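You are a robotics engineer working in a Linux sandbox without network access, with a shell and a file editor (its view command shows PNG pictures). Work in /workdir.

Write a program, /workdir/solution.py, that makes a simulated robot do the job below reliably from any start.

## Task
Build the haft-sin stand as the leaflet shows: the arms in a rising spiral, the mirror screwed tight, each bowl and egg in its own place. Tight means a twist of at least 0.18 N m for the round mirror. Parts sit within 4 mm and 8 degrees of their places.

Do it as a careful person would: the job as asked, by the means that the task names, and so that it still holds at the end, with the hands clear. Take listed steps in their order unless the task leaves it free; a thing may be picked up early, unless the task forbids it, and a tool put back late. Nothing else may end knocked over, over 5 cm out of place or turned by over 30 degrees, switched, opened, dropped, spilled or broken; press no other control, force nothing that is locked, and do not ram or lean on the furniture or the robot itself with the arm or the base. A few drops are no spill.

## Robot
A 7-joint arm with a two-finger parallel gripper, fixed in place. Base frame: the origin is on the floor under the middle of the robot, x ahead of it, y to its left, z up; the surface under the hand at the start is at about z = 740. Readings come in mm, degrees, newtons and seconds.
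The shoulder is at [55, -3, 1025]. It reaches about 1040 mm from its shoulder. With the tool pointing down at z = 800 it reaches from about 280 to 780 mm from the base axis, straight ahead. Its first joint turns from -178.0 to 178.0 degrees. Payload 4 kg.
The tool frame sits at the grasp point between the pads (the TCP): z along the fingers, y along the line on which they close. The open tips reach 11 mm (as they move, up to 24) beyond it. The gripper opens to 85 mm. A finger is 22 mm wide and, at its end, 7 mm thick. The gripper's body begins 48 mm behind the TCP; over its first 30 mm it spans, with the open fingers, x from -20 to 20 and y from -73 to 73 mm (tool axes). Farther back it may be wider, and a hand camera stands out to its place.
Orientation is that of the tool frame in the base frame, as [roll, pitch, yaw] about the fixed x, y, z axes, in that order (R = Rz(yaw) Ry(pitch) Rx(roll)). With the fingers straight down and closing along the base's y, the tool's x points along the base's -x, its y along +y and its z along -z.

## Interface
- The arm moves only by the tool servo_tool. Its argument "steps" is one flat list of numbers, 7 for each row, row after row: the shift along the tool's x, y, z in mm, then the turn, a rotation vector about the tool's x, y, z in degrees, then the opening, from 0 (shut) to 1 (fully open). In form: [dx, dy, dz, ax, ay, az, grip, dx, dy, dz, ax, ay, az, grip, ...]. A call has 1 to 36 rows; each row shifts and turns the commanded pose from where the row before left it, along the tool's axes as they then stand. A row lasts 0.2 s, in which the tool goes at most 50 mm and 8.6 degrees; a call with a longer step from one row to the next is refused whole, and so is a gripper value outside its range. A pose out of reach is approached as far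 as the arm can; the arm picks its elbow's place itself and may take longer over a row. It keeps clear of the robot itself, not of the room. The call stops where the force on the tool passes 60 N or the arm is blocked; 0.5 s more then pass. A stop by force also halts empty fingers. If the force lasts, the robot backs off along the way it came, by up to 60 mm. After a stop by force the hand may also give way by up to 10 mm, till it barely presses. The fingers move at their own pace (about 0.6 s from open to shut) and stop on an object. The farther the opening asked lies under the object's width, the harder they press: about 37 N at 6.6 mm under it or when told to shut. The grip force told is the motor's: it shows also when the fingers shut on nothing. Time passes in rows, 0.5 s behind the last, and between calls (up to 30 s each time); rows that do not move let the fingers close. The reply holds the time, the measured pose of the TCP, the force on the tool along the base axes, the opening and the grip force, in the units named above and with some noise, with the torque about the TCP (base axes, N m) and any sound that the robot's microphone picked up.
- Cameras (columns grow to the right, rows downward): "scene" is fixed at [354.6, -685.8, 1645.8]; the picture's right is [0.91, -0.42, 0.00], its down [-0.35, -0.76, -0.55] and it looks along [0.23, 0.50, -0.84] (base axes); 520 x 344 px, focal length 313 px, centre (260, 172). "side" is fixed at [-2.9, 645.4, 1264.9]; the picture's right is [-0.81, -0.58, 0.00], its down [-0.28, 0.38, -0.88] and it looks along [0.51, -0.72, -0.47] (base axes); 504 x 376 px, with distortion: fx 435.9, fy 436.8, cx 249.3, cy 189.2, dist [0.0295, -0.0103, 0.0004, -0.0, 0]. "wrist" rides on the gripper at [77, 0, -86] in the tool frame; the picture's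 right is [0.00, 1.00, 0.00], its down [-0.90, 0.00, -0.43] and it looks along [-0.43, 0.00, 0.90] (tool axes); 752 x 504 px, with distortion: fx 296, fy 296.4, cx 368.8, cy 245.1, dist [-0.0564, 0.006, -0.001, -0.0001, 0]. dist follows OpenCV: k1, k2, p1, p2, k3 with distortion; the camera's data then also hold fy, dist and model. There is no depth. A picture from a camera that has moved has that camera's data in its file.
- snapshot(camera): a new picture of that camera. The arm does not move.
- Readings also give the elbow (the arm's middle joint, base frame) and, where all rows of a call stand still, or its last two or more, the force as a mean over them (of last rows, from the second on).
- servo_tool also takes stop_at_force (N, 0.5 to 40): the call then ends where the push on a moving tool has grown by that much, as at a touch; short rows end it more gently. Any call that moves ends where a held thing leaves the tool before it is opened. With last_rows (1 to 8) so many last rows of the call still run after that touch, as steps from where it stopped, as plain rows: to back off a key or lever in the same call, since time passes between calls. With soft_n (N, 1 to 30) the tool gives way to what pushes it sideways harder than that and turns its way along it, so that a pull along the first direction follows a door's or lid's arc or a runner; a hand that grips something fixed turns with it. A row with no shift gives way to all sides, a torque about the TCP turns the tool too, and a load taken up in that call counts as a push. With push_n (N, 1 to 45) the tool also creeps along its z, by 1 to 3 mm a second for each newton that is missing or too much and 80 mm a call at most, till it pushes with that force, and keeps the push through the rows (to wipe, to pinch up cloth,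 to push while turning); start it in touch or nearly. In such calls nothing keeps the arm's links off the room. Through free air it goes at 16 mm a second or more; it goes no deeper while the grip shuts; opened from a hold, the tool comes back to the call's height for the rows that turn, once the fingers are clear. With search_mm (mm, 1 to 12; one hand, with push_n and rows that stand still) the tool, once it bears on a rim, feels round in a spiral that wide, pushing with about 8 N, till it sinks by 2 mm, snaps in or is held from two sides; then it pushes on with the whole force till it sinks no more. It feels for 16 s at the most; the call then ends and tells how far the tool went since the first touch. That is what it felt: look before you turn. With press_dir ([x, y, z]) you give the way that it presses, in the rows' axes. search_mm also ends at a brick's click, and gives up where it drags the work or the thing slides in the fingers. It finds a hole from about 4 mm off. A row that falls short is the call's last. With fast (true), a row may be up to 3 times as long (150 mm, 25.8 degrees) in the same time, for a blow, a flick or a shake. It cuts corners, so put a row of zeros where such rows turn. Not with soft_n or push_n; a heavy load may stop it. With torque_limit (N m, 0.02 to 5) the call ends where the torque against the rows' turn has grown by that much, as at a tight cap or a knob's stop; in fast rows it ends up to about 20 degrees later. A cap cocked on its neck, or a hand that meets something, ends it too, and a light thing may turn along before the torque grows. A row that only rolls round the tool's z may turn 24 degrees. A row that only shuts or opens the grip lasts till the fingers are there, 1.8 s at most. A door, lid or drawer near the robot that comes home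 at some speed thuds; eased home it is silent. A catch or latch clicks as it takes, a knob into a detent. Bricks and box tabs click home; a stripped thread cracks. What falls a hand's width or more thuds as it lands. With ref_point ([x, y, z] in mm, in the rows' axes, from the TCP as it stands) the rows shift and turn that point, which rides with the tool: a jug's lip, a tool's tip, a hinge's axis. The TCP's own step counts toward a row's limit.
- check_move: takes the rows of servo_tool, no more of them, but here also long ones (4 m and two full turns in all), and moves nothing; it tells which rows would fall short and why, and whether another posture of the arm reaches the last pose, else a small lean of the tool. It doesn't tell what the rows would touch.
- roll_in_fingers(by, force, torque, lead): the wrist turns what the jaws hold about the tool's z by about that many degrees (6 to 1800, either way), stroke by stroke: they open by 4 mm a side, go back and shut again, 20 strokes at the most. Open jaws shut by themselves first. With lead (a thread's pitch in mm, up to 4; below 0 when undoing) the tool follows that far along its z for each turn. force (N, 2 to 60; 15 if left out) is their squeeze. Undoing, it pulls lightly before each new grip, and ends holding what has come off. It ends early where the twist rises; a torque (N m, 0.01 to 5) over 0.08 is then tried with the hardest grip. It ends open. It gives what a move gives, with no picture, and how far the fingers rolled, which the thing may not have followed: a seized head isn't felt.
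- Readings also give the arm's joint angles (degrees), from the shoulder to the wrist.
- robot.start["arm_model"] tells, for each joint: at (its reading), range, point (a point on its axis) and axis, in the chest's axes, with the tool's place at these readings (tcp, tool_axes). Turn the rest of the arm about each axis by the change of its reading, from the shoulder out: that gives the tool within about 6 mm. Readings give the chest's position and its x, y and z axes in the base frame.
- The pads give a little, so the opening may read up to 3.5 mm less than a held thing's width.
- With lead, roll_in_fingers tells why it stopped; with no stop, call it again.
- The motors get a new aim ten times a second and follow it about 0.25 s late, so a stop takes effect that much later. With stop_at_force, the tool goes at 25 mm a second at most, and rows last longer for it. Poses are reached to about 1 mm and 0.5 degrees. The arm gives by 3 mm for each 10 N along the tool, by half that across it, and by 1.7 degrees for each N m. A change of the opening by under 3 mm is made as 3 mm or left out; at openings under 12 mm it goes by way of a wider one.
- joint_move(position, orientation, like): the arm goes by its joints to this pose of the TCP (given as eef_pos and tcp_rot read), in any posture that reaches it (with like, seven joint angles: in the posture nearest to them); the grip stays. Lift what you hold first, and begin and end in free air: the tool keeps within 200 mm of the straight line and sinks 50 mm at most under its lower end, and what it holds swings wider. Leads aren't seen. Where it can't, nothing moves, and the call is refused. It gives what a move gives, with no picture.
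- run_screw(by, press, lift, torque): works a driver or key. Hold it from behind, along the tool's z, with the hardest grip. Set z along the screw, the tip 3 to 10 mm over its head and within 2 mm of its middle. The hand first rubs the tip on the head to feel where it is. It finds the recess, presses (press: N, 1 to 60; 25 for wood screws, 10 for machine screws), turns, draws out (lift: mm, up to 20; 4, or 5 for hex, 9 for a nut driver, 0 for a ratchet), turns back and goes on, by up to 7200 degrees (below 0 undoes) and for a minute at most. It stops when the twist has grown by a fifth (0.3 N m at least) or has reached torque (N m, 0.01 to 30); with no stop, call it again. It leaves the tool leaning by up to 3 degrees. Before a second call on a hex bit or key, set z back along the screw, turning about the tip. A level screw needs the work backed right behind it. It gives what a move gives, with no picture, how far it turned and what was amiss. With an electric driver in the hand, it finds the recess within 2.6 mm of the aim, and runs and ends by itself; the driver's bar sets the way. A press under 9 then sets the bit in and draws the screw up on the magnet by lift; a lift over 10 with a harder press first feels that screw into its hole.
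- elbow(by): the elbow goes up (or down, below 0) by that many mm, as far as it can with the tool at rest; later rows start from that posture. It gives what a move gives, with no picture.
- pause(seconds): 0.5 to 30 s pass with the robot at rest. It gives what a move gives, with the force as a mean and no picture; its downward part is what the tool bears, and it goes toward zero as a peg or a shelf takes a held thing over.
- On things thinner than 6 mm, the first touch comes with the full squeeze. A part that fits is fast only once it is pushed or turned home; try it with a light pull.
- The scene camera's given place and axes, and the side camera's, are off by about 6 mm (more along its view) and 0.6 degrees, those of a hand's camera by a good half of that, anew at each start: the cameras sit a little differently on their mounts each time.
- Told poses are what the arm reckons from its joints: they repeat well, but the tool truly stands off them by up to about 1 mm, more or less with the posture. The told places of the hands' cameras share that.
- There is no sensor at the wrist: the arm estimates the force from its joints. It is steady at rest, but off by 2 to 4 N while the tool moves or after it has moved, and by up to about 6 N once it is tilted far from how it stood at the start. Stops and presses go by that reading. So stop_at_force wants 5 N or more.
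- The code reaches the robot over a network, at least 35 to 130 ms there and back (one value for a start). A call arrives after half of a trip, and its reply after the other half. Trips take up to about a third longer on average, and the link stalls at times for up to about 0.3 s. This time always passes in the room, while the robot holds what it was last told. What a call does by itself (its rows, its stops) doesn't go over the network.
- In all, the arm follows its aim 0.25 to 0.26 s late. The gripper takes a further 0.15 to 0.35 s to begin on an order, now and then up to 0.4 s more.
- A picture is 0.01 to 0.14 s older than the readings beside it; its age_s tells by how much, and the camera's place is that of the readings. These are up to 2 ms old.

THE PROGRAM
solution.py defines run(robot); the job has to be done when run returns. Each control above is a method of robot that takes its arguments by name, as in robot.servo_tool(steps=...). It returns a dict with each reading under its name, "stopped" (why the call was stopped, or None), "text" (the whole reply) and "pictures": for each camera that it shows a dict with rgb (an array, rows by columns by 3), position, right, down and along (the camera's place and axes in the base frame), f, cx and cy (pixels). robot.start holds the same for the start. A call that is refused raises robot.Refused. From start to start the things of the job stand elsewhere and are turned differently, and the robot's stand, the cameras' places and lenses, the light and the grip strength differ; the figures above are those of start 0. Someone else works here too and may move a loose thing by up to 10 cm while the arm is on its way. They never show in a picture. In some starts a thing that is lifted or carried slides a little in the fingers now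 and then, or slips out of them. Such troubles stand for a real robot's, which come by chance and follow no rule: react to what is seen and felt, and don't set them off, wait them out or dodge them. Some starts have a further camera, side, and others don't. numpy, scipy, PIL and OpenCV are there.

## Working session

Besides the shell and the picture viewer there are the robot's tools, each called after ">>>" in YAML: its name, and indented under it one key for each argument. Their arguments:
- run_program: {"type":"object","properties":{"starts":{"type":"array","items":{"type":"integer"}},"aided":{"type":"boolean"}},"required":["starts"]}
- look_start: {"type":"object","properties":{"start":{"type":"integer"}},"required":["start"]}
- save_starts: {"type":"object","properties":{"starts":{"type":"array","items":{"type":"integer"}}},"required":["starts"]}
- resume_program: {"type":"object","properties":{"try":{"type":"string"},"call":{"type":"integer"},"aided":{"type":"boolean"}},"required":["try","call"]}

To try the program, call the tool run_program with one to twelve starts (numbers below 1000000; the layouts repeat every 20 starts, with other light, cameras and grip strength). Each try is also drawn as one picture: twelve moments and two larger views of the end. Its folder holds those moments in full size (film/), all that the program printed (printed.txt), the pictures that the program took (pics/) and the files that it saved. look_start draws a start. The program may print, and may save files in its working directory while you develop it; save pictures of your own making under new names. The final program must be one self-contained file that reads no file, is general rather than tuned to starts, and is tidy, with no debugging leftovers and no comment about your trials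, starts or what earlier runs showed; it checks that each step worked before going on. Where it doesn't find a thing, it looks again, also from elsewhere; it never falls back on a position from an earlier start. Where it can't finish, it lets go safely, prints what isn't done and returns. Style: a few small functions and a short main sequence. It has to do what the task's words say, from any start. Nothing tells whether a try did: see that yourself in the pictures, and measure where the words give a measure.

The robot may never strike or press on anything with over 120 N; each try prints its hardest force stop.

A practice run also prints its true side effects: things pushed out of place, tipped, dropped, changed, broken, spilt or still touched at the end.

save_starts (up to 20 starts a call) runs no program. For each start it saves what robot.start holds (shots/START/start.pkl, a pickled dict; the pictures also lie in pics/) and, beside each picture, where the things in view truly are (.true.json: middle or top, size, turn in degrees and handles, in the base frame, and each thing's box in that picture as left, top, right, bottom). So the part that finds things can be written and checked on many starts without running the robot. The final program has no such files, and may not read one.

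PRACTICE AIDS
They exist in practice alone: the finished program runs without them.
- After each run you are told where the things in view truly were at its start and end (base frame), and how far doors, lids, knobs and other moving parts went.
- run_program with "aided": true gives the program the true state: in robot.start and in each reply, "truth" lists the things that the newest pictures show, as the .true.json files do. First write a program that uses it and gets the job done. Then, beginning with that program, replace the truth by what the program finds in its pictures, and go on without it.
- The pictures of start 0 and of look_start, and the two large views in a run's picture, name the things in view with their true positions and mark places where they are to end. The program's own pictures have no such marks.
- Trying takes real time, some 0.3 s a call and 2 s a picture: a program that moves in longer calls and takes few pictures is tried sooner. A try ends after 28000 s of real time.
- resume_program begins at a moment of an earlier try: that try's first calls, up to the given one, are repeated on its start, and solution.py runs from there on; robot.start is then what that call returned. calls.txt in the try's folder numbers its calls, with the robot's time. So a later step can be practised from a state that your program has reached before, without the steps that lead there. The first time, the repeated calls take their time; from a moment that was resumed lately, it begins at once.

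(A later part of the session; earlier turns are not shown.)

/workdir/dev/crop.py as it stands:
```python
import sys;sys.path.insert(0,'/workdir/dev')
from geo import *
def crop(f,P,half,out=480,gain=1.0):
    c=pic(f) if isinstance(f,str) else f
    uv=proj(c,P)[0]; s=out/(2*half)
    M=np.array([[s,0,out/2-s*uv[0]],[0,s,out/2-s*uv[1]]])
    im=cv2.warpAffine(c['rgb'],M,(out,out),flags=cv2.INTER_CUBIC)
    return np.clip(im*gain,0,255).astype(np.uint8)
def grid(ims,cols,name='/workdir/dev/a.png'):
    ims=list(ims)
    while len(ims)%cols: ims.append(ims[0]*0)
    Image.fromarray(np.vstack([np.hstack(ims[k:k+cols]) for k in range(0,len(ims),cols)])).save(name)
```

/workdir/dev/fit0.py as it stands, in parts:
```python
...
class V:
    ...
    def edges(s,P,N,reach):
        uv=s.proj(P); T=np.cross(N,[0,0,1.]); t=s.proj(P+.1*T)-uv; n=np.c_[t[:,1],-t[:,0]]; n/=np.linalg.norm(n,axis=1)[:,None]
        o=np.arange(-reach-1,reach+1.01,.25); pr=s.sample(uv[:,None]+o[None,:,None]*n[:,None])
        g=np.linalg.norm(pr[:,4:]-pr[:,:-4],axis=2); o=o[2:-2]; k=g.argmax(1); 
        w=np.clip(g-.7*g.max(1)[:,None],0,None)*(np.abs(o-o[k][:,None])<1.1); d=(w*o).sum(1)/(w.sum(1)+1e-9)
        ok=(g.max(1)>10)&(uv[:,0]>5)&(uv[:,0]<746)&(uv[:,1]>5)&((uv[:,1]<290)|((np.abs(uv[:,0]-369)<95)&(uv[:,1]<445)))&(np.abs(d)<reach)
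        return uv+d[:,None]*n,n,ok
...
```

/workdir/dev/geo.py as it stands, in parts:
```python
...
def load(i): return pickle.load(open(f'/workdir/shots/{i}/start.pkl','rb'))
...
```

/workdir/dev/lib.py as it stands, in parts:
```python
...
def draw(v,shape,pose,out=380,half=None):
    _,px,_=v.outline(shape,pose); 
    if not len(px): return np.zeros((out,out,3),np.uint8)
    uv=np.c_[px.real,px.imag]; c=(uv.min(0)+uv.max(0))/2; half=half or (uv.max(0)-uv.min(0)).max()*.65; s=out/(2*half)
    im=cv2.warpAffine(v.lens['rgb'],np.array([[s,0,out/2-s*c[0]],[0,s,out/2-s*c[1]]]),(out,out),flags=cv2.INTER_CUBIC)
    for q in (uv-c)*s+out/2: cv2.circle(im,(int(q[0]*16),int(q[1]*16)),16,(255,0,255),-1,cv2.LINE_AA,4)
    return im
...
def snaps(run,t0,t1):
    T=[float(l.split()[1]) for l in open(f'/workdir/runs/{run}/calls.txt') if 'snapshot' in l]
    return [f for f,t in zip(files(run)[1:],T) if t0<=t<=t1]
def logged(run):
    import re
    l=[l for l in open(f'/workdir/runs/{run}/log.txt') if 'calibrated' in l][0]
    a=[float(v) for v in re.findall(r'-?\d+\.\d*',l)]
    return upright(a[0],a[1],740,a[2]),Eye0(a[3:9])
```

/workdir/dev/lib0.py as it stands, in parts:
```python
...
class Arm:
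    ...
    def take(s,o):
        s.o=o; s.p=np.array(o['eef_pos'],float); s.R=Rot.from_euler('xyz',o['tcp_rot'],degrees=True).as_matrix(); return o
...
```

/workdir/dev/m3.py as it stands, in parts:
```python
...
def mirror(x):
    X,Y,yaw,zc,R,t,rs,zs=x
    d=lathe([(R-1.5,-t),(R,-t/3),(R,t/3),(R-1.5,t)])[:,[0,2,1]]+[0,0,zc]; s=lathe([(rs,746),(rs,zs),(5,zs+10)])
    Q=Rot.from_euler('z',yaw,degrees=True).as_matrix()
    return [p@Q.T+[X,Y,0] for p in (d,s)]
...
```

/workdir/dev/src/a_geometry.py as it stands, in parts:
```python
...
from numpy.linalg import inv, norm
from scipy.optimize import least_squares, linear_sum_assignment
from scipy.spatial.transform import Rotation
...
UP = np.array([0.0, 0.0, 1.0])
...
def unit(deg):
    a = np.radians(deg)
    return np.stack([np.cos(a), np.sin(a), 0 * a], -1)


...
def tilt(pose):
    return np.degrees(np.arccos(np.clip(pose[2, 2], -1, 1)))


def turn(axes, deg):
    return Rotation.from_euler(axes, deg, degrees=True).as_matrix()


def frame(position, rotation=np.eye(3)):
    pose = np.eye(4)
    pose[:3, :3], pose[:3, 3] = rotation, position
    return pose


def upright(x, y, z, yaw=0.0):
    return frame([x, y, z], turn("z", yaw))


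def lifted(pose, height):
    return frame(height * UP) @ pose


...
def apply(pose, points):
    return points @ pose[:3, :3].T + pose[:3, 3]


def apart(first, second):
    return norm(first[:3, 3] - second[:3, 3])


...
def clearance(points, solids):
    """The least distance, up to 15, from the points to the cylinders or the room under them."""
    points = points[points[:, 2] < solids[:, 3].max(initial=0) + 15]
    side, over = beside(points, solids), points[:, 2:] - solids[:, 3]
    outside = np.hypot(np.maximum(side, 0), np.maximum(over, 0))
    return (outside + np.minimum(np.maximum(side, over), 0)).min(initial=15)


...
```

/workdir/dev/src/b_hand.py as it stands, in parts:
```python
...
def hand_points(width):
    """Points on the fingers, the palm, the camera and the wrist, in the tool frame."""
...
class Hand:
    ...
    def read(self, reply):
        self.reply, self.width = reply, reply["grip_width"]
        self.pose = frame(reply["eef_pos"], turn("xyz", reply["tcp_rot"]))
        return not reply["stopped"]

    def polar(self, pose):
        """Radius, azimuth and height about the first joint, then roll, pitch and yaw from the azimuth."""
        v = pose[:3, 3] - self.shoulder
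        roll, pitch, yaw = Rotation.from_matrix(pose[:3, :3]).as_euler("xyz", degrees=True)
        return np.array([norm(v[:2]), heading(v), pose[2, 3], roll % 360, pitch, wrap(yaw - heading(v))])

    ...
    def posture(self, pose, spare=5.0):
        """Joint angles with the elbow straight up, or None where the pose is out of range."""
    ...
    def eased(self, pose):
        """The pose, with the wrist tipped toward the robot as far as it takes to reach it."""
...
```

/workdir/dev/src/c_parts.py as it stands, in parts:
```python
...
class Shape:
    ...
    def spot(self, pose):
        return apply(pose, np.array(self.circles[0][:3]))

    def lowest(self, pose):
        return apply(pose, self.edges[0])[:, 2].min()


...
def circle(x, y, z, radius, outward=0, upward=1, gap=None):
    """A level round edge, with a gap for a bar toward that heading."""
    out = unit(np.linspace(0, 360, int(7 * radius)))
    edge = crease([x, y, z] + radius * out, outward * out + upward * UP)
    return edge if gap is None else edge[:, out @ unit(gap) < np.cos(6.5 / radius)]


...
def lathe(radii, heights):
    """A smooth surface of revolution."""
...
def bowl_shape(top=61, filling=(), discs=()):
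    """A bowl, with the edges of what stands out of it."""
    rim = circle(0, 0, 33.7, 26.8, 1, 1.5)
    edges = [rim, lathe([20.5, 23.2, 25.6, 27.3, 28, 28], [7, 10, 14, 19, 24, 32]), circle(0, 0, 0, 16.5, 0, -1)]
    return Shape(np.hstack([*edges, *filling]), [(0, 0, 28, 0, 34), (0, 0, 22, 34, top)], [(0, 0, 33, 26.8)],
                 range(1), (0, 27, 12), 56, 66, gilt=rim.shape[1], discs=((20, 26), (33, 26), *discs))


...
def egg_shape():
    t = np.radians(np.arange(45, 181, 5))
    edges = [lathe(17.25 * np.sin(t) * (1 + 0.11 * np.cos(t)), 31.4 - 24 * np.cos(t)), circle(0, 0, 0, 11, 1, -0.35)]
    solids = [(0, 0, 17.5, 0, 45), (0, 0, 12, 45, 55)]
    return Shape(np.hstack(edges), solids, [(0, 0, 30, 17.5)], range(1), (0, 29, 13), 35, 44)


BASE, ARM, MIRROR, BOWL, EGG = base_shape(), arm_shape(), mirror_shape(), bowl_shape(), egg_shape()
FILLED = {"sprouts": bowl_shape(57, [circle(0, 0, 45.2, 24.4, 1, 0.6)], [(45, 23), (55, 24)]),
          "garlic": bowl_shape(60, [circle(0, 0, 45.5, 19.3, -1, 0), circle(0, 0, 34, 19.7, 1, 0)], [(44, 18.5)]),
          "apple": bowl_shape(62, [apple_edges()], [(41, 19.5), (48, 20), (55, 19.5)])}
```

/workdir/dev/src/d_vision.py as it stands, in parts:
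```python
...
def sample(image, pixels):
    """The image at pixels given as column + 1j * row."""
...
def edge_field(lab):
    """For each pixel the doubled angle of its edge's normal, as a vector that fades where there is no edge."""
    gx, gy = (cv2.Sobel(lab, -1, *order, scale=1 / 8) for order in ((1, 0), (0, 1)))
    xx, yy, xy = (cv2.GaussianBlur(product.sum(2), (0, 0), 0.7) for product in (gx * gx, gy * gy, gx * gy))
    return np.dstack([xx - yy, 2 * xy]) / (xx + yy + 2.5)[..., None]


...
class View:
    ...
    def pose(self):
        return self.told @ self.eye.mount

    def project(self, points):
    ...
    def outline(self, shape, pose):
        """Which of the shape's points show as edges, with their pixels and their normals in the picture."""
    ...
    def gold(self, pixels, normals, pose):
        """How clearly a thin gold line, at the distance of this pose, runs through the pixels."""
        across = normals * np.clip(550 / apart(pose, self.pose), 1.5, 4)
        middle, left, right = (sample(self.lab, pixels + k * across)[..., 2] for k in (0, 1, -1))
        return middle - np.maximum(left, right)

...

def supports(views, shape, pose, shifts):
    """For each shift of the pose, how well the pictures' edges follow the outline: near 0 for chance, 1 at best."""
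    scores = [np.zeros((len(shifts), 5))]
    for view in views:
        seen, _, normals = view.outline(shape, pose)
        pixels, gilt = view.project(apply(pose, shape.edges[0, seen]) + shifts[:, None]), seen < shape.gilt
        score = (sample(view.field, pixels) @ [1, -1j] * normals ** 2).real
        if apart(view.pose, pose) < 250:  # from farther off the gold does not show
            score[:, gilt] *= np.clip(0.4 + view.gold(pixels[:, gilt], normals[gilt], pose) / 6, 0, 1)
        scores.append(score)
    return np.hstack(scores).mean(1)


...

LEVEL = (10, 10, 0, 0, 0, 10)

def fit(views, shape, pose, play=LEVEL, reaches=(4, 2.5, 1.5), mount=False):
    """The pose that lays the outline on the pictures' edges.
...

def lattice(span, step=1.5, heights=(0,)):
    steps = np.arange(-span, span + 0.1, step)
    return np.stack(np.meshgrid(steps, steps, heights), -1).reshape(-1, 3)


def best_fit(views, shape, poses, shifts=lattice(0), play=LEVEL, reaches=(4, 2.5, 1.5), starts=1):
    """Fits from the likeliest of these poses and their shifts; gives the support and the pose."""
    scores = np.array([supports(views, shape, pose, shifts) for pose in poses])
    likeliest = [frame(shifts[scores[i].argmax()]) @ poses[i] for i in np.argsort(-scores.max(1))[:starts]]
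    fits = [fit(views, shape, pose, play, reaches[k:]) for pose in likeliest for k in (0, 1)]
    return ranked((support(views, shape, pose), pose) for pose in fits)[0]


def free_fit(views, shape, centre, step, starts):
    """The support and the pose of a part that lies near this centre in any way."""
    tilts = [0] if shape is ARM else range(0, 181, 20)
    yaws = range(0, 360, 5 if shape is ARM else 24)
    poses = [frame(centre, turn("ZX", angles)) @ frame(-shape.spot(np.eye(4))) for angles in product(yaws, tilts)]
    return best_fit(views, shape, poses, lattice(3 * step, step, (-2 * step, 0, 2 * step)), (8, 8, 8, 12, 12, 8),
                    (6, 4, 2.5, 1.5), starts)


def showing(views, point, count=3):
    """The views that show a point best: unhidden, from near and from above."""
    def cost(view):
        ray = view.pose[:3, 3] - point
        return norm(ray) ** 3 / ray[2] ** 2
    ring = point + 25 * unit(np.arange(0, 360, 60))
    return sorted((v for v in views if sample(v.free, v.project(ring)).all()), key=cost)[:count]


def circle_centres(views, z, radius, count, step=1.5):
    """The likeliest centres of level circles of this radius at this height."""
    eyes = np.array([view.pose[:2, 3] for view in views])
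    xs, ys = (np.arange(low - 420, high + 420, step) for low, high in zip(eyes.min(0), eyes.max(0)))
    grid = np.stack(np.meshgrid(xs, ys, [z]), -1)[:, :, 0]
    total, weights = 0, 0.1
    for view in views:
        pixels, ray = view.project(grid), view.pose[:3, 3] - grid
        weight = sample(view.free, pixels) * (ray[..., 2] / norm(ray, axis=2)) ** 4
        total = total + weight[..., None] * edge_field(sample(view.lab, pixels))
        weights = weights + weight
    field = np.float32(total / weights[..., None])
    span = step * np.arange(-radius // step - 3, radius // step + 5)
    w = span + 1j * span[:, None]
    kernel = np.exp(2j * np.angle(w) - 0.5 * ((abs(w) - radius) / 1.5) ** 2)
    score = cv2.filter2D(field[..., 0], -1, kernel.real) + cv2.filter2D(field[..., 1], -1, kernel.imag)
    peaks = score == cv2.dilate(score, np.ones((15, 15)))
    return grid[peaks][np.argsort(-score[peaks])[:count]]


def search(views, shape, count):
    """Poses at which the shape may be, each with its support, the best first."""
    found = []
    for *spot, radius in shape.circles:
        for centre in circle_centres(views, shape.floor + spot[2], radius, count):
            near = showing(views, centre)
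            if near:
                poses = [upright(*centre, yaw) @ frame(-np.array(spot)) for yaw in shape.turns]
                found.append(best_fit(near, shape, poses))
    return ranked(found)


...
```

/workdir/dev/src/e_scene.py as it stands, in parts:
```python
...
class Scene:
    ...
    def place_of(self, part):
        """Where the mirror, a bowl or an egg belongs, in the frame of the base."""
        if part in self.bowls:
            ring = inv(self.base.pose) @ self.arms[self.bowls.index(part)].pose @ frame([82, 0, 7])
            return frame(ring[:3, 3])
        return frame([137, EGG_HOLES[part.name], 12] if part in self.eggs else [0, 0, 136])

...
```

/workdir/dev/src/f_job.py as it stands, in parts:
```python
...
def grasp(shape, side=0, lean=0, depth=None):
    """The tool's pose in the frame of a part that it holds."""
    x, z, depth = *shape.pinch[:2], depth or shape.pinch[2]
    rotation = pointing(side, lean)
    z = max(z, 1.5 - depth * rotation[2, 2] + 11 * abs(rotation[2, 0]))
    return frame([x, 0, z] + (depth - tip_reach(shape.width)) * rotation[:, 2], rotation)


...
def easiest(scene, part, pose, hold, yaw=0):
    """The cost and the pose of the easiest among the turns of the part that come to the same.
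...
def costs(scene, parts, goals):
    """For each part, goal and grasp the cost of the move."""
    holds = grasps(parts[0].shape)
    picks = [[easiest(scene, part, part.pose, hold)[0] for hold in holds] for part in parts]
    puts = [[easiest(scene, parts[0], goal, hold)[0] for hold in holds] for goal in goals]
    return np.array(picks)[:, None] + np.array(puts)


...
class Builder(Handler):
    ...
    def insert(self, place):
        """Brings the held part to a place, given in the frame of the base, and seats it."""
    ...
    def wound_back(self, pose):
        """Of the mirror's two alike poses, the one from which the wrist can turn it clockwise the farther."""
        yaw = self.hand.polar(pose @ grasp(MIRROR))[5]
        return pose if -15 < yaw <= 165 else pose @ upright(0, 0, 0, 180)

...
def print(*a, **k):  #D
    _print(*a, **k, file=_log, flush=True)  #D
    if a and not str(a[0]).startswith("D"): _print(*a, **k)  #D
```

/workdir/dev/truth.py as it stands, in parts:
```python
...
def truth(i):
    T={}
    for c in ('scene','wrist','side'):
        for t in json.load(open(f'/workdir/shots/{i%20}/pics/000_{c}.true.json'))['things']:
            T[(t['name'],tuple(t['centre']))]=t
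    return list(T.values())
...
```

View /workdir/dev/a.png

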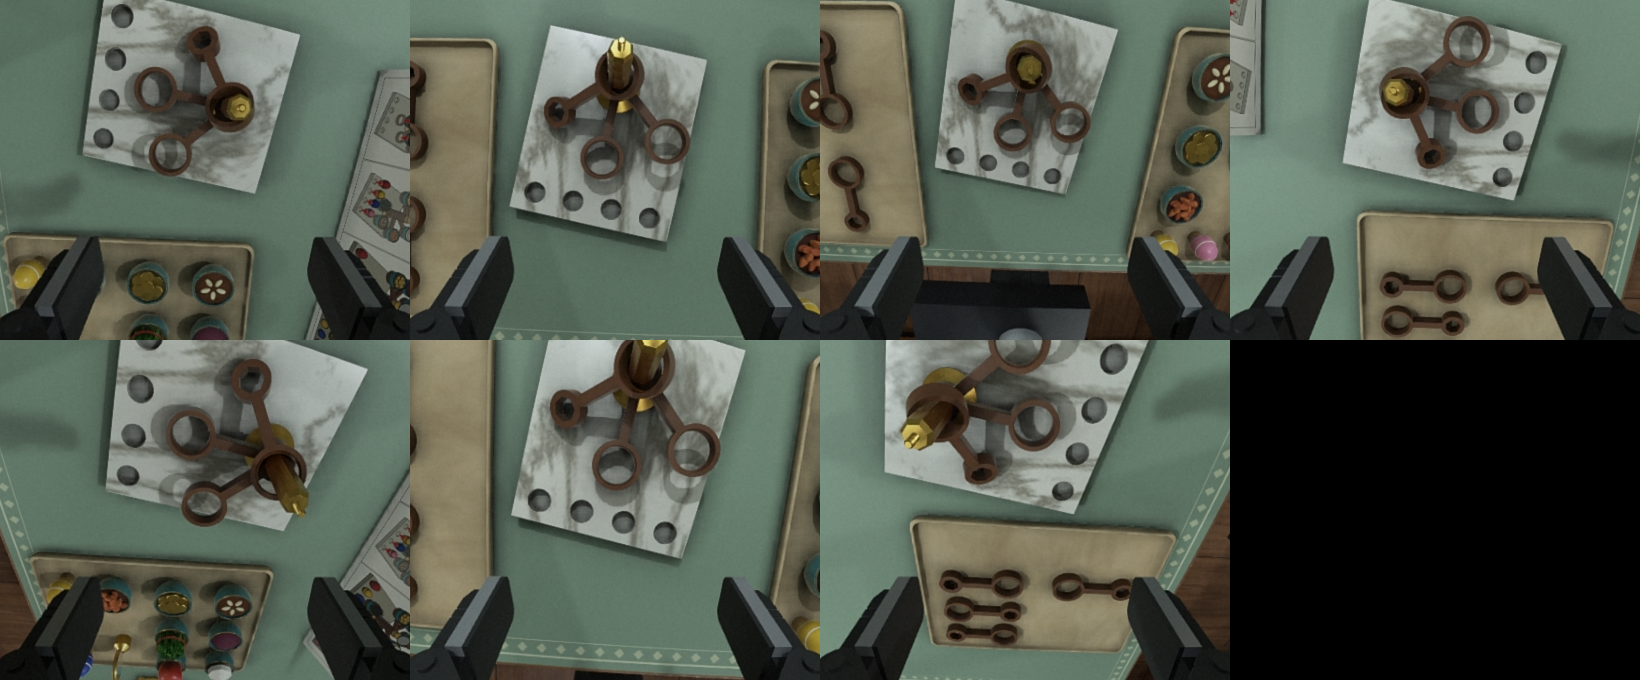

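```bash
cd /workdir; grep -n -B12 -A12 "pick apple" runs/035_start5/log.txt | cut -c1-330 | head -60; for d in runs/02[45]_* runs/031_*; do echo -n "$d "; grep -m1 "D ror\|mirror" $d/log.txt | cut -c1-80; done; python - <<'E'
import json,glob
f=glob.glob('/workdir/shots/17/*/*.true.json')+glob.glob('/workdir/shots/17/*.true.json'); print(f)
E
cat dev/truth.py
```

```text
343-D   arm 0.66 [-0.  -0.   0.  -0.  -0.2  0. ]
344-D   arm 0.74 [-0.1  0.2 -0.  -0.  -0.2 -0.2]
345-D   arm 0.7 [-0.2 -0.1  0.  -0.  -0.3  0.1]
346-D   arm 0.75 [-0.2 -0.1  0.  -0.  -0.3  0.1]
347-D   arm 0.81 [-0.2  0.1  0.   0.  -0.3 -0.1]
348-D   arm 0.69 [-0.1 -0.   0.   0.  -0.3  0. ]
349-D egg 0.88 [529.2  77.9   0. ]; D egg 0.86 [404.9 221.7   0. ]; D egg 0.84 [446.5 173.6   0. ]; D egg 0.81 [488.  126.1   0. ]; 
350-D yellow egg 10; D blue egg 14; D red egg 9; D pink egg 7; 
351-D uts 0.77 [597.2 378.    0. ]; D anu 0.73 [653.9 311.6   0. ]; D jed 0.72 [464.7 261.8   0. ]; D lic 0.7 [530.8 320.2   0. ]; D ple 0.6 [587.8 253.4   0. ]; D mac 0.6 [647. 190.   0.]; D mac 0.59 [711. 246.   0.]; 
352-D   stray 0.65 [645.2 184.4 789. ] [(np.float64(0.66), 'coins', [644.8, 188.1, 781.6], np.float64(748.6), 3)]
353-D sprouts 5; D samanu 4; D senjed 7; D garlic 7; D apple 10; D sumac 6; D coins 2; 
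354-D ror 0.6 [136.2 552.1  40.6]; 
355:D pick apple 2.3 [ 614.   18.  790.  182.   -2. -132.] 3021.1
356-D   locate 0.71 0.71 [0.4 0.3 0. ]
357-D   locate 0.71 0.72 [-0.2  0.1  0. ]
358-D   locate 0.63 0.58 [-0.3  0.3  0. ]
359-D   grip 56.0 41.6 [-0.3 -0.5  0.1 -0.3 -0.2 -0.1]
360-D   park 13 0 [646.  91. 788. 180.   0. 130.]
361-D   carry [861, 865, 865, 865, 865, 865, 864, 864, 864, 864, 864, 864, 864, 881, 922, 925, 925, 925, 924, 819, 847, 847, 847, 819]
362-D   lower 3.0 [ 0.4  0.3 -3.   0.1  0.1 -0. ] [0.8, 0.6, 1.3] True
363-D inspect 0.85 [0.1 0.  0. ]
364-D   arm 0.66 [-0.   0.1  0.   0.   0.6 -0.1]
365-D   arm 0.67 [0.  0.  0.  0.  0.3 0. ]
366-D   arm 0.74 [ 0.1 -0.3  0.  -0.   0.2  0.2]
367-D   arm 0.7 [ 0.1  0.3  0.  -0.   0.3 -0.2]
runs/024_start0 runs/025_start1 D ror 0.57 [623.1  95.9 134.8]; 
runs/025_start2 D ror 0.59 [519.9 110.4 136.4]; 
runs/025_start3 D ror 0.6 [ 390.8 -266.6   89.8]; 
runs/025_start4 D ror 0.61 [ 404.1 -470.5   88.4]; 
runs/025_start5 D ror 0.56 [557.5 154.8 131.3]; 
runs/025_start6 D ror 0.63 [586.5  63.5 139.4]; 
runs/031_start10 D ror 0.58 [ 408.5 -420.6   90.6]; 
runs/031_start11 D ror 0.62 [ 511.3 -258.6   92.2]; 
runs/031_start12 D ror 0.63 [ 408.6 -396.4   90.4]; 
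runs/031_start13 D ror 0.57 [ 410.5 -302.7   95.4]; 
runs/031_start14 D ror 0.64 [652.5  49.  137.8]; 
runs/031_start15 D ror 0.63 [567.1  58.1 130.6]; 
runs/031_start16 D ror 0.58 [600.3  87.2 135.4]; 
runs/031_start7 D ror 0.56 [599.6 111.3 138.9]; 
runs/031_start8 D ror 0.59 [572.1 135.6 139.4]; 
runs/031_start9 D ror 0.6 [ 408.1 -364.2   90.4]; 
['/workdir/shots/17/pics/000_wrist.true.json', '/workdir/shots/17/pics/000_side.true.json', '/workdir/shots/17/pics/000_scene.true.json']
import json,numpy as np
def truth(i):
    T={}
    for c in ('scene','wrist','side'):
        for t in json.load(open(f'/workdir/shots/{i%20}/pics/000_{c}.true.json'))['things']:
            T[(t['name'],tuple(t['centre']))]=t
    return list(T.values())
if __name__=='__main__':
  for i in range(20):
    T=truth(i); b=[t for t in T if 'base' in t['name']][0]
    a=np.radians(b['yaw']+90); post=np.array(b['centre'][:2])+47*np.array([np.cos(a),np.sin(a)])
    r=lambda p: np.hypot(p[0]-60,p[1]); az=lambda p: np.degrees(np.arctan2(p[1],p[0]-60))
    arms=[t for t in T if 'arm' in t['name']]; bo=[t for t in T if 'bowl' in t['name']]; eg=[t for t in T if 'egg' in t['name']]
    print(i,'post r %.0f az %.0f rel %.0f'%(r(post),az(post),b['yaw']+90-az(post)),'arms r',sorted(int(r(t['centre'])) for t in arms),'az %.0f..%.0f'%(min(az(t['centre']) for t in arms),max(az(t['centre']) for t in arms)),'rel',sorted(int((t['yaw']-az(t['centre'])+180)%360-180) for t in arms),'bowls r %.0f..%.0f az %.0f'%(min(r(t['centre']) for t in bo),max(r(t['centre']) for t in bo),min(az(t['centre']) for t in bo)),'egg %.0f %.0f'%(r(eg[0]['centre']),az(eg[0]['centre'])))grep: runs/024_start0/log.txt: No such file or directory
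```

```bash
cd /workdir/dev; cat > plan20.py <<'E'
from lib import *
import pickle, warnings
class R:
    def __init__(s,i): s.start=pickle.load(open(f'/workdir/shots/{i}/start.pkl','rb'))
def scene_of(i):
    b=Builder(R(i)); sc=b.scene; T=truth(i)
    t=[t for t in T if 'base' in t['name']][0]
    sc.base.pose=upright(*(np.array(t['centre'][:2])+50*unit(t['yaw']+90)[:2]),740,t['yaw']-90)
    for a,t in zip(sc.arms,[t for t in T if 'arm' in t['name']]): a.pose=upright(*(np.array(t['centre'][:2])-44.2*unit(t['yaw'])[:2]),746,t['yaw'])
    bo=[t for t in T if 'bowl' in t['name']]
    for p in sc.bowls: p.pose=upright(*[t for t in bo if p.name in t['name']][0]['centre'][:2],746)
    F=upright(*np.mean([t['centre'][:2] for t in bo],0),746,bo[0]['yaw']+90)
    sc.mirror.pose=F@upright(-114,-68,0,90)
    for p,y in zip(sc.eggs,(-107.5,19,-44,83)): p.pose=F@upright(-186,y,0)
    return b
if __name__=='__main__':
  for i in ([int(a) for a in sys.argv[1:]] or range(20)):
    b=scene_of(i); sc=b.scene; B=sc.base.pose; out=[]
    if any(a.pose is None for a in sc.arms): print(i,'arms missing'); continue
    for level in range(7):
        places=[upright(0,0,36+14*k,k*360/7) for k in range(level,7)]; arms=sc.arms[level:]
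        table=costs(sc,arms,[B@p for p in places]).min(2)
        j=linear_sum_assignment(np.minimum(table,1000-np.arange(len(arms))).T)[1][0]; arm=arms[j]
        sc.arms.remove(arm); sc.arms.insert(level,arm); out.append(table[j,0]); b.spots.append(arm.pose@frame([43,0,0])); arm.pose=B@places[0]; arm.placed=True
    goal=b.wound_back(B@upright(0,0,138,168)); out.append(costs(sc,[sc.mirror],[goal]).min())
    tool=goal@grasp(MIRROR); h=b.hand; far=[norm(lifted(tool,z)[:3,3]+h.wrist*UP-h.shoulder)-h.upper-h.fore for z in (0,22,82)]
    sc.mirror.pose=goal; sc.mirror.placed=True
    for p in sc.bowls+sc.eggs:
        goal=B@sc.place_of(p); out.append(costs(sc,[p],[goal]).min()); p.pose=goal; p.placed=True
    print(i,np.round(out).tolist(),np.round(far,1),flush=True)
E
time OMP_NUM_THREADS=1 python plan20.py 5 1 3 17 18 19 2>&1 | sed 's/\.0,/,/g'
```

```text
5 [13, 7, 8, 9, 11, 11, 7, inf, 8, 11, 11, 34, inf, 10, 2, 2, 19, 8, 5.0] [-8.8 -2.6 17.4]
1 [11, 7, 9, 6, 7, 7, 7, 10, 10, 11, 11, 27, 33, 5, 1, 3, 20, 8, 5.0] [-53.  -46.4 -25.2]
3 [11, 7, 7, 6, 6, 7, 7, 10, 8, 10, 11, 15, 7, 4, 1, 2, 19, 8, 5.0] [-136.  -128.5 -104.6]
17 [8, 6, 7, 6, 6, 7, 7, 20, 8, 10, 10, 16, 8, 4, 1, 1, 19, 8, 5.0] [-80.8 -73.9 -51.9]
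18 [8, 7, 7, 6, 7, 7, 7, 10, 9, 12, 11, 16, 7, 4, 1, 2, 19, 8, 5.0] [-161.8 -154.  -129. ]
19 [11, 7, 7, 6, 6, 7, 7, 20, 7, 10, 10, 14, 7, 4, 1, 1, 18, 8, 5.0] [-168.6 -160.6 -135.4]
real	3m53.851s
user	3m35.469s
sys	0m18.300s
```

```bash
cd /workdir/dev; grep -n "def grasp" -A14 src_v1/f_job.py | head -70; grep -n "def awkw" -A22 src_v1/f_job.py; grep -n "Shape(np.hstack" src_v1/c_parts.py; grep -A3 "pick apple\|pick garlic" ../runs/025_start5/log.txt | head -30;  grep "D insert" ../runs/025_start5/log.txt
```

```text
5:def grasp(shape, side=0, lean=0):
6-    """The tool's pose in the frame of a part that it holds."""
7-    x, z, depth = shape.pinch
8-    rotation = pointing(side, lean)
9-    z = max(z, 1.5 - depth * rotation[2, 2] + 11 * abs(rotation[2, 0]))
10-    return frame([x, 0, z] + (depth - tip_reach(shape.width)) * rotation[:, 2], rotation)
11-
12-
13:def grasps(shape):
14-    leans = [0] if shape is MIRROR else range(-40, 41, 5) if shape is ARM else range(-24, 25, 6)
15-    return [grasp(shape, side, lean) for side in ((0, 180) if shape is ARM else (0,)) for lean in leans]
16-
17-
18-def run_in(part, pose):
19-    """From how high above this pose the part has to come straight down; it may have to clear the post."""
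20-    return 895 - pose[2, 3] if part.shape in (ARM, MIRROR) and pose[2, 3] > 770 else 22
21-
22-
23-def awkwardness(scene, part, pose, hold):
24-    """The cost of holding the part at this pose and of going straight up from there; inf if it can't be done."""
25-    hand, tool = scene.hand, pose @ hold
26-    if not (hand.posture(tool) and hand.posture(lifted(tool, run_in(part, pose)), 3)):
27-        return np.inf
23:def awkwardness(scene, part, pose, hold):
24-    """The cost of holding the part at this pose and of going straight up from there; inf if it can't be done."""
25-    hand, tool = scene.hand, pose @ hold
26-    if not (hand.posture(tool) and hand.posture(lifted(tool, run_in(part, pose)), 3)):
27-        return np.inf
28-    points, solids = hand_points(part.shape.gap), scene.solids(part, tool[:3, 3])
29-    way = [hand.eased(lifted(tool, height)) for height in (0, 30, 70, 120)]
30-    room = min([clearance(apply(p, points), solids) for p in way] + [apply(tool, points[points[:, 2] < -45])[:, 2].min() - 765])
31-    overhang = (points @ tool[:3, :3].T @ (-scene.base.pose[:3, 0] - 0.36 * UP)).max()  # toward the leaflet
32-    tipping = norm(change_between(tool, way[-1])[3:])
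33-    leaning = np.degrees(np.arccos(min(1, -tool[2, 2])))
34-    return np.inf if room < 1.5 else max(0, 9 - room) ** 2 + 0.3 * max(0, overhang - 35) + 0.3 * (tipping + leaning)
35-
36-
37-def easiest(scene, part, pose, hold):
38-    """The cost and the pose of the easiest among the turns of the part that come to the same."""
39-    poses = [pose @ upright(0, 0, 0, yaw) for yaw in range(0, 360, max(10, part.shape.turns.stop))]
40-    costs = [awkwardness(scene, part, p, hold) + 0.005 * abs(scene.hand.polar(p @ hold)[5]) for p in poses]
41-    return min(costs), poses[np.argmin(costs)]
42-
43-
44-def costs(scene, parts, goals):
45-    """For each part, goal and grasp the cost of the move."""
65:    return Shape(np.hstack(edges), solids, circles[::4], range(0, 360, 3), floor=TABLE)
76:    return Shape(np.hstack(edges), solids, [(82, 0, 14, 21)], range(0, 360, 3), (43, 9, 7.5), 10, 28)
86:    return Shape(np.hstack(edges), solids, [(0, 0, 18, 14)], range(0, 180, 5), (0, 13, 5), 28, 48)
92:    return Shape(np.hstack(edges), solids, [(0, 0, 33, 26.8)], range(1), (0, 27, 6), 56, 66)
99:    return Shape(np.hstack(edges), solids, [(0, 0, 30, 17.5)], range(1), (0, 29, 9), 35, 44)
D pick garlic 5.4 [694.  21. 787. 180. -12.  49.]
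D   locate 0.63 [-1.1  0.   0. ]
D   locate 0.72 [ 1.6 -0.3  0. ]
D   grip 55.7 42.2 [ 0.3 -0.2 -0.2 -0.2 -0.2 -0.2]
--
D pick apple 5.4 [609.  18. 786. 180. -18.   2.]
D   locate 0.72 [ 0.7  0.6 -0. ]
D   locate 0.66 [-0.4  0.  -0. ]
D   grip 56.0 41.8 [ 0.2  0.7  0.2  0.3 -0.1  0.1]
D insert [653.  55. 804. 180. -20. -16.] 6.0
D insert [ 664.   52.  817.  180.    5. -141.] 4.5
D insert [699.  50. 830. 180.   0. -89.] 6.7
D insert [730.  52. 846. 180.  10. 141.] 4.4
D insert [ 737.   54.  860.  180.   15. -170.] 4.9
D insert [ 719.   57.  874.  180.   10. -121.] 6.5
D insert [684.  57. 886. 180.   0. 110.] 6.0
D insert [700.  54. 910. 180.   0. 153.] 2.1
D insert [ 620.   56.  824.  180.    0. -168.] 3.4
D insert [634.  49. 838. 180.   0. 159.] 0.9
D insert [699.  47. 852. 180.   0. 151.] 0.8
D insert [758.  50. 866. 180. -12.   9.] 9.2
D insert [776.  54. 879. 180. -18.  34.] 21.6
```

```bash
cd /workdir/dev; cat > w10.py <<'E'
from plan20 import *
b=scene_of(5); sc=b.scene; B=sc.base.pose; hand=b.hand
for k,a in enumerate(sc.arms): a.pose=B@upright(0,0,36+14*k,k*360/7); a.placed=True
sc.mirror.pose=B@upright(0,0,133,90); sc.mirror.placed=True
for p in sc.bowls[:4]: p.pose=B@sc.place_of(p); p.placed=True
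part=sc.bowls[4]; goal=B@sc.place_of(part)
for depth in (12,6):
  for lean in (-30,-24,-18,-12,12,18,24,30):
    hold=grasp(part.shape,0,lean,depth); row=[]
    for spin in range(0,360,10):
        pose=goal@upright(0,0,0,spin); tool=pose@hold
        if hand.posture(tool) and hand.posture(lifted(tool,22),3):
            points, solids = hand_points(66), sc.solids(part, tool)
            way = [hand.eased(lifted(tool, height)) for height in (0, 30, 70, 120)]
            row.append((round(hand.polar(tool)[5]),[round(clearance(apply(p, points), solids)) for p in way]))
    print(depth,lean,'pick',round(easiest(sc,part,part.pose,hold)[0],1),row)
E
OMP_NUM_THREADS=1 python w10.py
```

```text
12 -30 pick 9.7 [(164, [-3, 4, 15, 15]), (-166, [-4, 3, 15, 15]), (-156, [-4, 3, 15, 15]), (-146, [-2, 4, 15, 15]), (-136, [-3, 3, 15, 15]), (-126, [-3, -2, 13, 15]), (124, [-4, -3, 8, 15]), (134, [-4, -4, 13, 15]), (144, [-3, 3, 15, 15]), (154, [-3, 6, 15, 15])]
12 -24 pick 7.9 [(164, [-1, 5, 15, 15]), (-166, [-4, 3, 15, 15]), (-156, [-2, 4, 15, 15]), (-146, [-1, 7, 15, 15]), (-136, [-1, 7, 15, 15]), (-126, [-4, 0, 15, 15]), (134, [-4, 2, 15, 15]), (144, [-1, 9, 15, 15]), (154, [1, 8, 15, 15])]
12 -18 pick 6.1 [(164, [0, 6, 15, 15]), (-166, [-4, 9, 15, 15]), (-156, [-3, 9, 15, 15]), (-146, [1, 13, 15, 15]), (144, [2, 9, 15, 15]), (154, [1, 8, 15, 15])]
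12 -12 pick 4.3 []
12 12 pick 5.5 []
12 18 pick 5.4 [(-36, [2, 9, 15, 15]), (-26, [1, 8, 15, 15]), (-16, [0, 6, 15, 15]), (-6, [-3, 4, 15, 15]), (4, [-3, 5, 15, 15]), (14, [-3, 9, 15, 15]), (24, [-5, 12, 15, 15]), (34, [2, 15, 15, 15])]
12 24 pick 7.2 [(-46, [-4, 2, 15, 15]), (-36, [-1, 9, 15, 15]), (-26, [1, 8, 15, 15]), (-16, [-2, 5, 15, 15]), (-6, [-4, 4, 15, 15]), (4, [-2, 3, 15, 15]), (14, [-4, 3, 15, 15]), (24, [-4, 3, 15, 15]), (34, [-2, 8, 15, 15]), (44, [-1, 7, 15, 15]), (54, [-4, 0, 15, 15])]
12 30 pick 9.0 [(-56, [-4, -3, 8, 15]), (-46, [-4, -4, 13, 15]), (-36, [-3, 3, 15, 15]), (-26, [-3, 6, 15, 15]), (-16, [-3, 4, 15, 15]), (-6, [-4, 0, 15, 15]), (4, [-3, -1, 15, 15]), (14, [-4, -1, 15, 15]), (24, [-4, 0, 15, 15]), (34, [-3, 2, 15, 15]), (44, [-3, 3, 15, 15]), (54, [-3, -2, 13, 15])]
6 -30 pick 9.7 [(164, [-2, 9, 15, 15]), (-166, [-4, 8, 15, 15]), (-156, [-2, 7, 15, 15]), (-146, [-4, 5, 15, 15]), (-136, [-3, 2, 15, 15]), (-125, [-4, -4, 15, 15]), (124, [-4, -4, 10, 15]), (134, [-3, -2, 14, 15]), (144, [-5, 1, 15, 15]), (154, [-2, 8, 15, 15])]
6 -24 pick 7.9 [(164, [1, 10, 15, 15]), (-166, [-2, 9, 15, 15]), (-156, [-1, 9, 15, 15]), (-146, [0, 12, 15, 15]), (-136, [-2, 8, 15, 15]), (-126, [-4, -2, 15, 15]), (134, [-4, 3, 15, 15]), (144, [-3, 9, 15, 15]), (154, [1, 13, 15, 15])]
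6 -18 pick 6.1 [(164, [2, 11, 15, 15]), (-166, [-2, 12, 15, 15]), (-156, [-3, 15, 15, 15]), (-146, [-1, 15, 15, 15]), (144, [3, 14, 15, 15]), (154, [1, 13, 15, 15])]
6 -12 pick 4.3 []
6 12 pick 5.5 []
6 18 pick 5.4 [(-36, [3, 14, 15, 15]), (-26, [1, 13, 15, 15]), (-16, [-2, 11, 15, 15]), (-6, [-1, 9, 15, 15]), (4, [-2, 10, 15, 15]), (14, [-4, 12, 15, 15]), (24, [-4, 15, 15, 15]), (34, [4, 15, 15, 15])]
6 24 pick 7.2 [(-46, [-4, 3, 15, 15]), (-36, [-3, 9, 15, 15]), (-26, [1, 13, 15, 15]), (-16, [0, 10, 15, 15]), (-6, [-4, 9, 15, 15]), (4, [-3, 9, 15, 15]), (14, [-3, 9, 15, 15]), (24, [-5, 9, 15, 15]), (34, [-1, 12, 15, 15]), (44, [-2, 8, 15, 15]), (54, [-4, -2, 15, 15])]
6 30 pick 9.0 [(-56, [-4, -4, 10, 15]), (-46, [-3, -2, 14, 15]), (-36, [-5, 1, 15, 15]), (-26, [-2, 8, 15, 15]), (-16, [-3, 9, 15, 15]), (-6, [-4, 6, 15, 15]), (4, [-4, 4, 15, 15]), (14, [-4, 3, 15, 15]), (24, [-3, 5, 15, 15]), (34, [-4, 5, 15, 15]), (44, [-3, 2, 15, 15]), (55, [-4, -4, 15, 15])]
```

```bash
cd /workdir/dev; python - <<'E'
import re
p='src/d_vision.py'; s=open(p).read()
a=s.index('def supports('); b=s.index('LEVEL = (')
s=s[:a]+'''def edge_scores(views, shape, pose, shifts):
    """For each shift of the pose and each point of the outline, how well an edge follows it: 1 at best."""
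    scores = []
    for view in views:
        seen, _, normals = view.outline(shape, pose)
        pixels, gilt = view.project(apply(pose, shape.edges[0, seen]) + shifts[:, None]), seen < shape.gilt
        score = (sample(view.field, pixels) @ [1, -1j] * normals ** 2).real
        if apart(view.pose, pose) < 250:  # from farther off the gold does not show
            score[:, gilt] *= np.clip(0.4 + view.gold(pixels[:, gilt], normals[gilt], pose) / 6, 0, 1)
        scores.append(score)
    return np.hstack(scores)


def lattice(span, step=1.5, heights=(0,)):
    steps = np.arange(-span, span + 0.1, step)
    return np.stack(np.meshgrid(steps, steps, heights), -1).reshape(-1, 3)


def support(views, shape, pose):
    """The share of the outline that shows in the pictures: near 0 for chance."""
    scores = edge_scores(views, shape, pose, lattice(0))
    return scores.sum() / (scores.size + 5)


def evidence(views, shape, pose, shifts=lattice(0)):
    """For each shift, how much speaks for the pose. Unlike the support, it does not gain from hidden edges."""
    return (edge_scores(views, shape, pose, shifts) - 0.2).sum(1)


'''+s[b:]
a=s.index('def lattice(span, step=1.5, heights=(0,)):\n    steps = np.arange(-span, span + 0.1, step)\n    return np.stack(np.meshgrid(steps, steps, heights), -1).reshape(-1, 3)\n\n\ndef best_fit'); b=s.index('def showing(')
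s=s[:a]+'''def best_fit(views, shape, poses, shifts=lattice(0), play=LEVEL, reaches=(4, 2.5, 1.5), starts=1):
    """Fits from the likeliest of these poses and their shifts; gives the support and the pose."""
    scores = np.array([evidence(views, shape, pose, shifts) for pose in poses])
    likeliest = [frame(shifts[scores[i].argmax()]) @ poses[i] for i in np.argsort(-scores.max(1))[:starts]]
    fits = [fit(views, shape, pose, play, reaches[k:]) for pose in likeliest for k in (0, 1)]
    best = max(fits, key=lambda pose: evidence(views, shape, pose)[0])
    return support(views, shape, best), best


def free_fit(views, shape, spot, centre, span, starts):
    """The support and the pose of a part that lies in any way, with this spot of it near the centre."""
    turns = product(range(0, 360, 6), range(-30, 31, 10)) if shape is ARM else product(range(0, 360, 24), range(0, 181, 20))
    poses = [frame(centre, turn("ZY", angles)) @ frame(-np.array(spot[:3])) for angles in turns]
    return best_fit(views, shape, poses, lattice(span, span / 2, (-span, 0, span)), (8, 8, 8, 12, 12, 8),
                    (6, 4, 2.5, 1.5), starts)


'''+s[b:]
a=s.index('def circle_centres('); b=s.index('def search(')
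s=s[:a]+'''def circle_scores(views, grid, radius):
    """For each point of a level grid, how well the pictures show a circle of this radius around it."""
    total, weights = 0, 0.1
    for view in views:
        pixels, ray = view.project(grid), view.pose[:3, 3] - grid
        weight = sample(view.free, pixels) * (ray[..., 2] / norm(ray, axis=2)) ** 4
        total = total + weight[..., None] * edge_field(sample(view.lab, pixels))
        weights = weights + weight
    field, step = np.float32(total / weights[..., None]), norm(grid[0, 1] - grid[0, 0])
    span = step * np.arange(-radius // step - 3, radius // step + 5)
    w = span + 1j * span[:, None]
    kernel = np.exp(2j * np.angle(w) - 0.5 * ((abs(w) - radius) / 1.5) ** 2)
    return cv2.filter2D(field[..., 0], -1, kernel.real) + cv2.filter2D(field[..., 1], -1, kernel.imag)


def circle_centres(views, heights, radius, count):
    """The likeliest centres of level circles of this radius at these heights."""
    eyes = np.array([view.pose[:2, 3] for view in views])
    xs, ys = (np.arange(low - 420, high + 420, 1.5) for low, high in zip(eyes.min(0), eyes.max(0)))
    score = np.array([circle_scores(views, np.dstack(np.meshgrid(xs, ys, z)), radius) for z in heights])
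    peaks = np.argwhere(score == maximum_filter(score, (3, 15, 15)))
    levels, rows, columns = peaks[np.argsort(-score[tuple(peaks.T)])[:count]].T
    return np.c_[xs[columns], ys[rows], np.take(heights, levels)]


'''+s[b:]
s=s.replace("circle_centres(views, shape.floor + spot[2], radius, count)","circle_centres(views, [shape.floor + spot[2]], radius, count)")
open(p,'w').write(s)
p='src/a_geometry.py'; s=open(p).read()
s=s.replace("from scipy.optimize","from scipy.ndimage import maximum_filter\nfrom scipy.optimize"); open(p,'w').write(s)
E
cat > w11.py <<'E'
from lib import *
import pickle
cases={'034':('034_start10',865,{ 'ring':[(674.7,249.9,753.5),(446.7,36.7,783.9)],'hub':[(755.6,235.8,754),(373.3,29,759)],
  'egg':[(592.9,-83.4,790.8),(347.7,-154.9,755.7),(488.4,-275.3,763.2)],'bowl':[(476.3,-31.2,795.5),(560,57,795),(653.5,138.7,766),(576.9,128.5,768.2),(491,-156,768)]}),
 '035':('035_start9',407,{'ring':[(590,8,818)],'hub':[(556,80,800)]})}
for k,(run,t0,T) in cases.items():
    B,e=logged(run); V=[view(e,f) for f in snaps(run,t0,9999)[:13]]
    for name,radius in (('ring',21),('ring',18.2),('ring',23.5),('hub',17),('egg',17.5),('bowl',26.8)):
        if name not in T: continue
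        t=time.time(); C=circle_centres(V,range(754,930,14),radius,150); dt=time.time()-t
        r=[]
        for c in T[name]:
            d=norm((C-c)*[1,1,.5],axis=1); i=np.flatnonzero(d<12); r.append((int(i[0]),(C[i[0]]-c).round().tolist()) if len(i) else None)
        print(k,name,radius,round(dt),r,flush=True)
E
OMP_NUM_THREADS=1 python w11.py
```

```text
034 ring 21 80 [(0, [-1.0, 1.0, 0.0]), (4, [7.0, 1.0, -2.0])]
034 ring 18.2 77 [(0, [-1.0, -1.0, 0.0]), (7, [-2.0, 1.0, -2.0])]
034 ring 23.5 73 [(3, [-2.0, -1.0, 0.0]), (4, [4.0, -2.0, -2.0])]
034 hub 17 71 [(3, [1.0, -0.0, 0.0]), (5, [-2.0, -0.0, -5.0])]
034 egg 17.5 76 [(1, [0.0, -1.0, 5.0]), (8, [-1.0, 5.0, -2.0]), (14, [4.0, -4.0, 5.0])]
034 bowl 26.8 79 [(2, [-2.0, -2.0, -14.0]), (1, [0.0, -1.0, 1.0]), None, (15, [-2.0, 5.0, 14.0]), (12, [5.0, 9.0, 0.0])]
035 ring 21 74 [(10, [-2.0, 4.0, 6.0])]
Still running in the background as job /tmp/bash_jobs.1000/01a7a6c6ce02 (pid 6738).
```

```bash
cat /tmp/bash_jobs.1000/01a7a6c6ce02/stdout | tail -12; cat /tmp/bash_jobs.1000/01a7a6c6ce02/rc; cd /workdir/dev; grep -n "^def " src/d_vision.py
```

```text
034 ring 21 80 [(0, [-1.0, 1.0, 0.0]), (4, [7.0, 1.0, -2.0])]
034 ring 18.2 77 [(0, [-1.0, -1.0, 0.0]), (7, [-2.0, 1.0, -2.0])]
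034 ring 23.5 73 [(3, [-2.0, -1.0, 0.0]), (4, [4.0, -2.0, -2.0])]
034 hub 17 71 [(3, [1.0, -0.0, 0.0]), (5, [-2.0, -0.0, -5.0])]
034 egg 17.5 76 [(1, [0.0, -1.0, 5.0]), (8, [-1.0, 5.0, -2.0]), (14, [4.0, -4.0, 5.0])]
034 bowl 26.8 79 [(2, [-2.0, -2.0, -14.0]), (1, [0.0, -1.0, 1.0]), None, (15, [-2.0, 5.0, 14.0]), (12, [5.0, 9.0, 0.0])]
035 ring 21 74 [(10, [-2.0, 4.0, 6.0])]
035 ring 18.2 67 [(16, [-4.0, 5.0, 20.0])]
035 ring 23.5 70 [(12, [-2.0, 4.0, 6.0])]
035 hub 17 72 [(7, [2.0, -4.0, -18.0])]
0
5:def sample(image, pixels):
14:def edge_field(lab):
113:def edge_scores(views, shape, pose, shifts):
126:def lattice(span, step=1.5, heights=(0,)):
131:def support(views, shape, pose):
137:def evidence(views, shape, pose, shifts=lattice(0)):
145:def fit(views, shape, pose, play=LEVEL, reaches=(4, 2.5, 1.5), mount=False):
172:def ranked(scored):
177:def best_fit(views, shape, poses, shifts=lattice(0), play=LEVEL, reaches=(4, 2.5, 1.5), starts=1):
186:def free_fit(views, shape, spot, centre, span, starts):
194:def showing(views, point, count=3):
203:def circle_scores(views, grid, radius):
218:def circle_centres(views, heights, radius, count):
228:def search(views, shape, count):
240:def colour(views, pose):
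```

```bash
cd /workdir/dev; python - <<'E'
p='src/c_parts.py'; s=open(p).read()
s=s.replace("""    edges = [rim, lathe([20.5, 23.2, 25.6, 27.3, 28, 28], [7, 10, 14, 19, 24, 32]), circle(0, 0, 0, 16.5, 0, -1)]
""","""    edges = [rim, lathe([20.5, 23.2, 25.6, 27.3, 28, 28], [7, 10, 14, 19, 24, 32]), lathe([16.5, 16.5], [0, 6]),
             circle(0, 0, 0, 16.5, 1, -1)]
""").replace("discs=((20, 26), (33, 26), *discs)","discs=((10, 21), (20, 26), (33, 26), *discs)")
s=s.replace("""    edges = [lathe(17.25 * np.sin(t) * (1 + 0.11 * np.cos(t)), 31.4 - 24 * np.cos(t)), circle(0, 0, 0, 11, 1, -0.35)]
""","""    edges = [lathe(17.25 * np.sin(t) * (1 + 0.11 * np.cos(t)), 31.4 - 24 * np.cos(t)), lathe([11, 11], [0, 10]),
             circle(0, 0, 0, 11, 1, -0.35)]
""").replace("range(1), (0, 29, 13), 35, 44)","range(1), (0, 29, 13), 35, 44,\n                 discs=((20, 14), (29, 16)))")
open(p,'w').write(s)
E
cat > w7.py <<'E'
from lib import *
import pickle
run='034_start10'; B,e=logged(run); F=snaps(run,865,9999); V=[view(e,f) for f in F]
print(len(V))
T=[('garlic',FILLED['garlic'],[576.9,128.5,768.2]),('apple',FILLED['apple'],[653.5,138.7,766]),('samanu',BOWL,[563.9,57.5,783.9]),('coins',BOWL,[470,-25,775]),('red',EGG,[347.7,-154.9,755.7]),('yellow',EGG,[488.4,-275.3,763.2])]
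ims=[];out={}
for n,S,c in T:
    c=np.array(c); near=showing(V[9:],c,3)
    t=time.time(); s,p=free_fit(near,S,S.circles[0],c,8,5); print(n,round(s,2),evidence(near,S,p),S.spot(p),tilt(p),S.lowest(p),time.time()-t); out[n]=p
    ims+=[draw(v,S,p,270,half=48*296/norm(v.pose[:3,3]-c)) for v in near[:3]]
grid([ims[i*3+j] for j in range(3) for i in range(6)],6)
E
OMP_NUM_THREADS=1 python w7.py
```

```text
67
garlic 0.61 [135.28] [576.91 128.39 768.9 ] 91.27303794083889 740.9471824820575 1.2699828147888184
apple 0.63 [170.08] [653.42 138.5  766.14] 115.57516294971602 737.9462025015088 1.9238083362579346
samanu 0.76 [244.57] [560.23  56.94 795.41] 2.0359532846058865 761.8442285611595 1.6285958290100098
coins 0.62 [225.13] [475.63 -31.2  776.17] 173.55705955758955 772.4706703038769 1.4479961395263672
red 0.79 [158.69] [ 347.74 -154.53  755.98] 88.3669125810778 738.5951517961738 1.1667211055755615
yellow 0.74 [142.69] [ 488.31 -275.39  763.08] 76.52522180257293 745.1331465531696 1.1565330028533936
```

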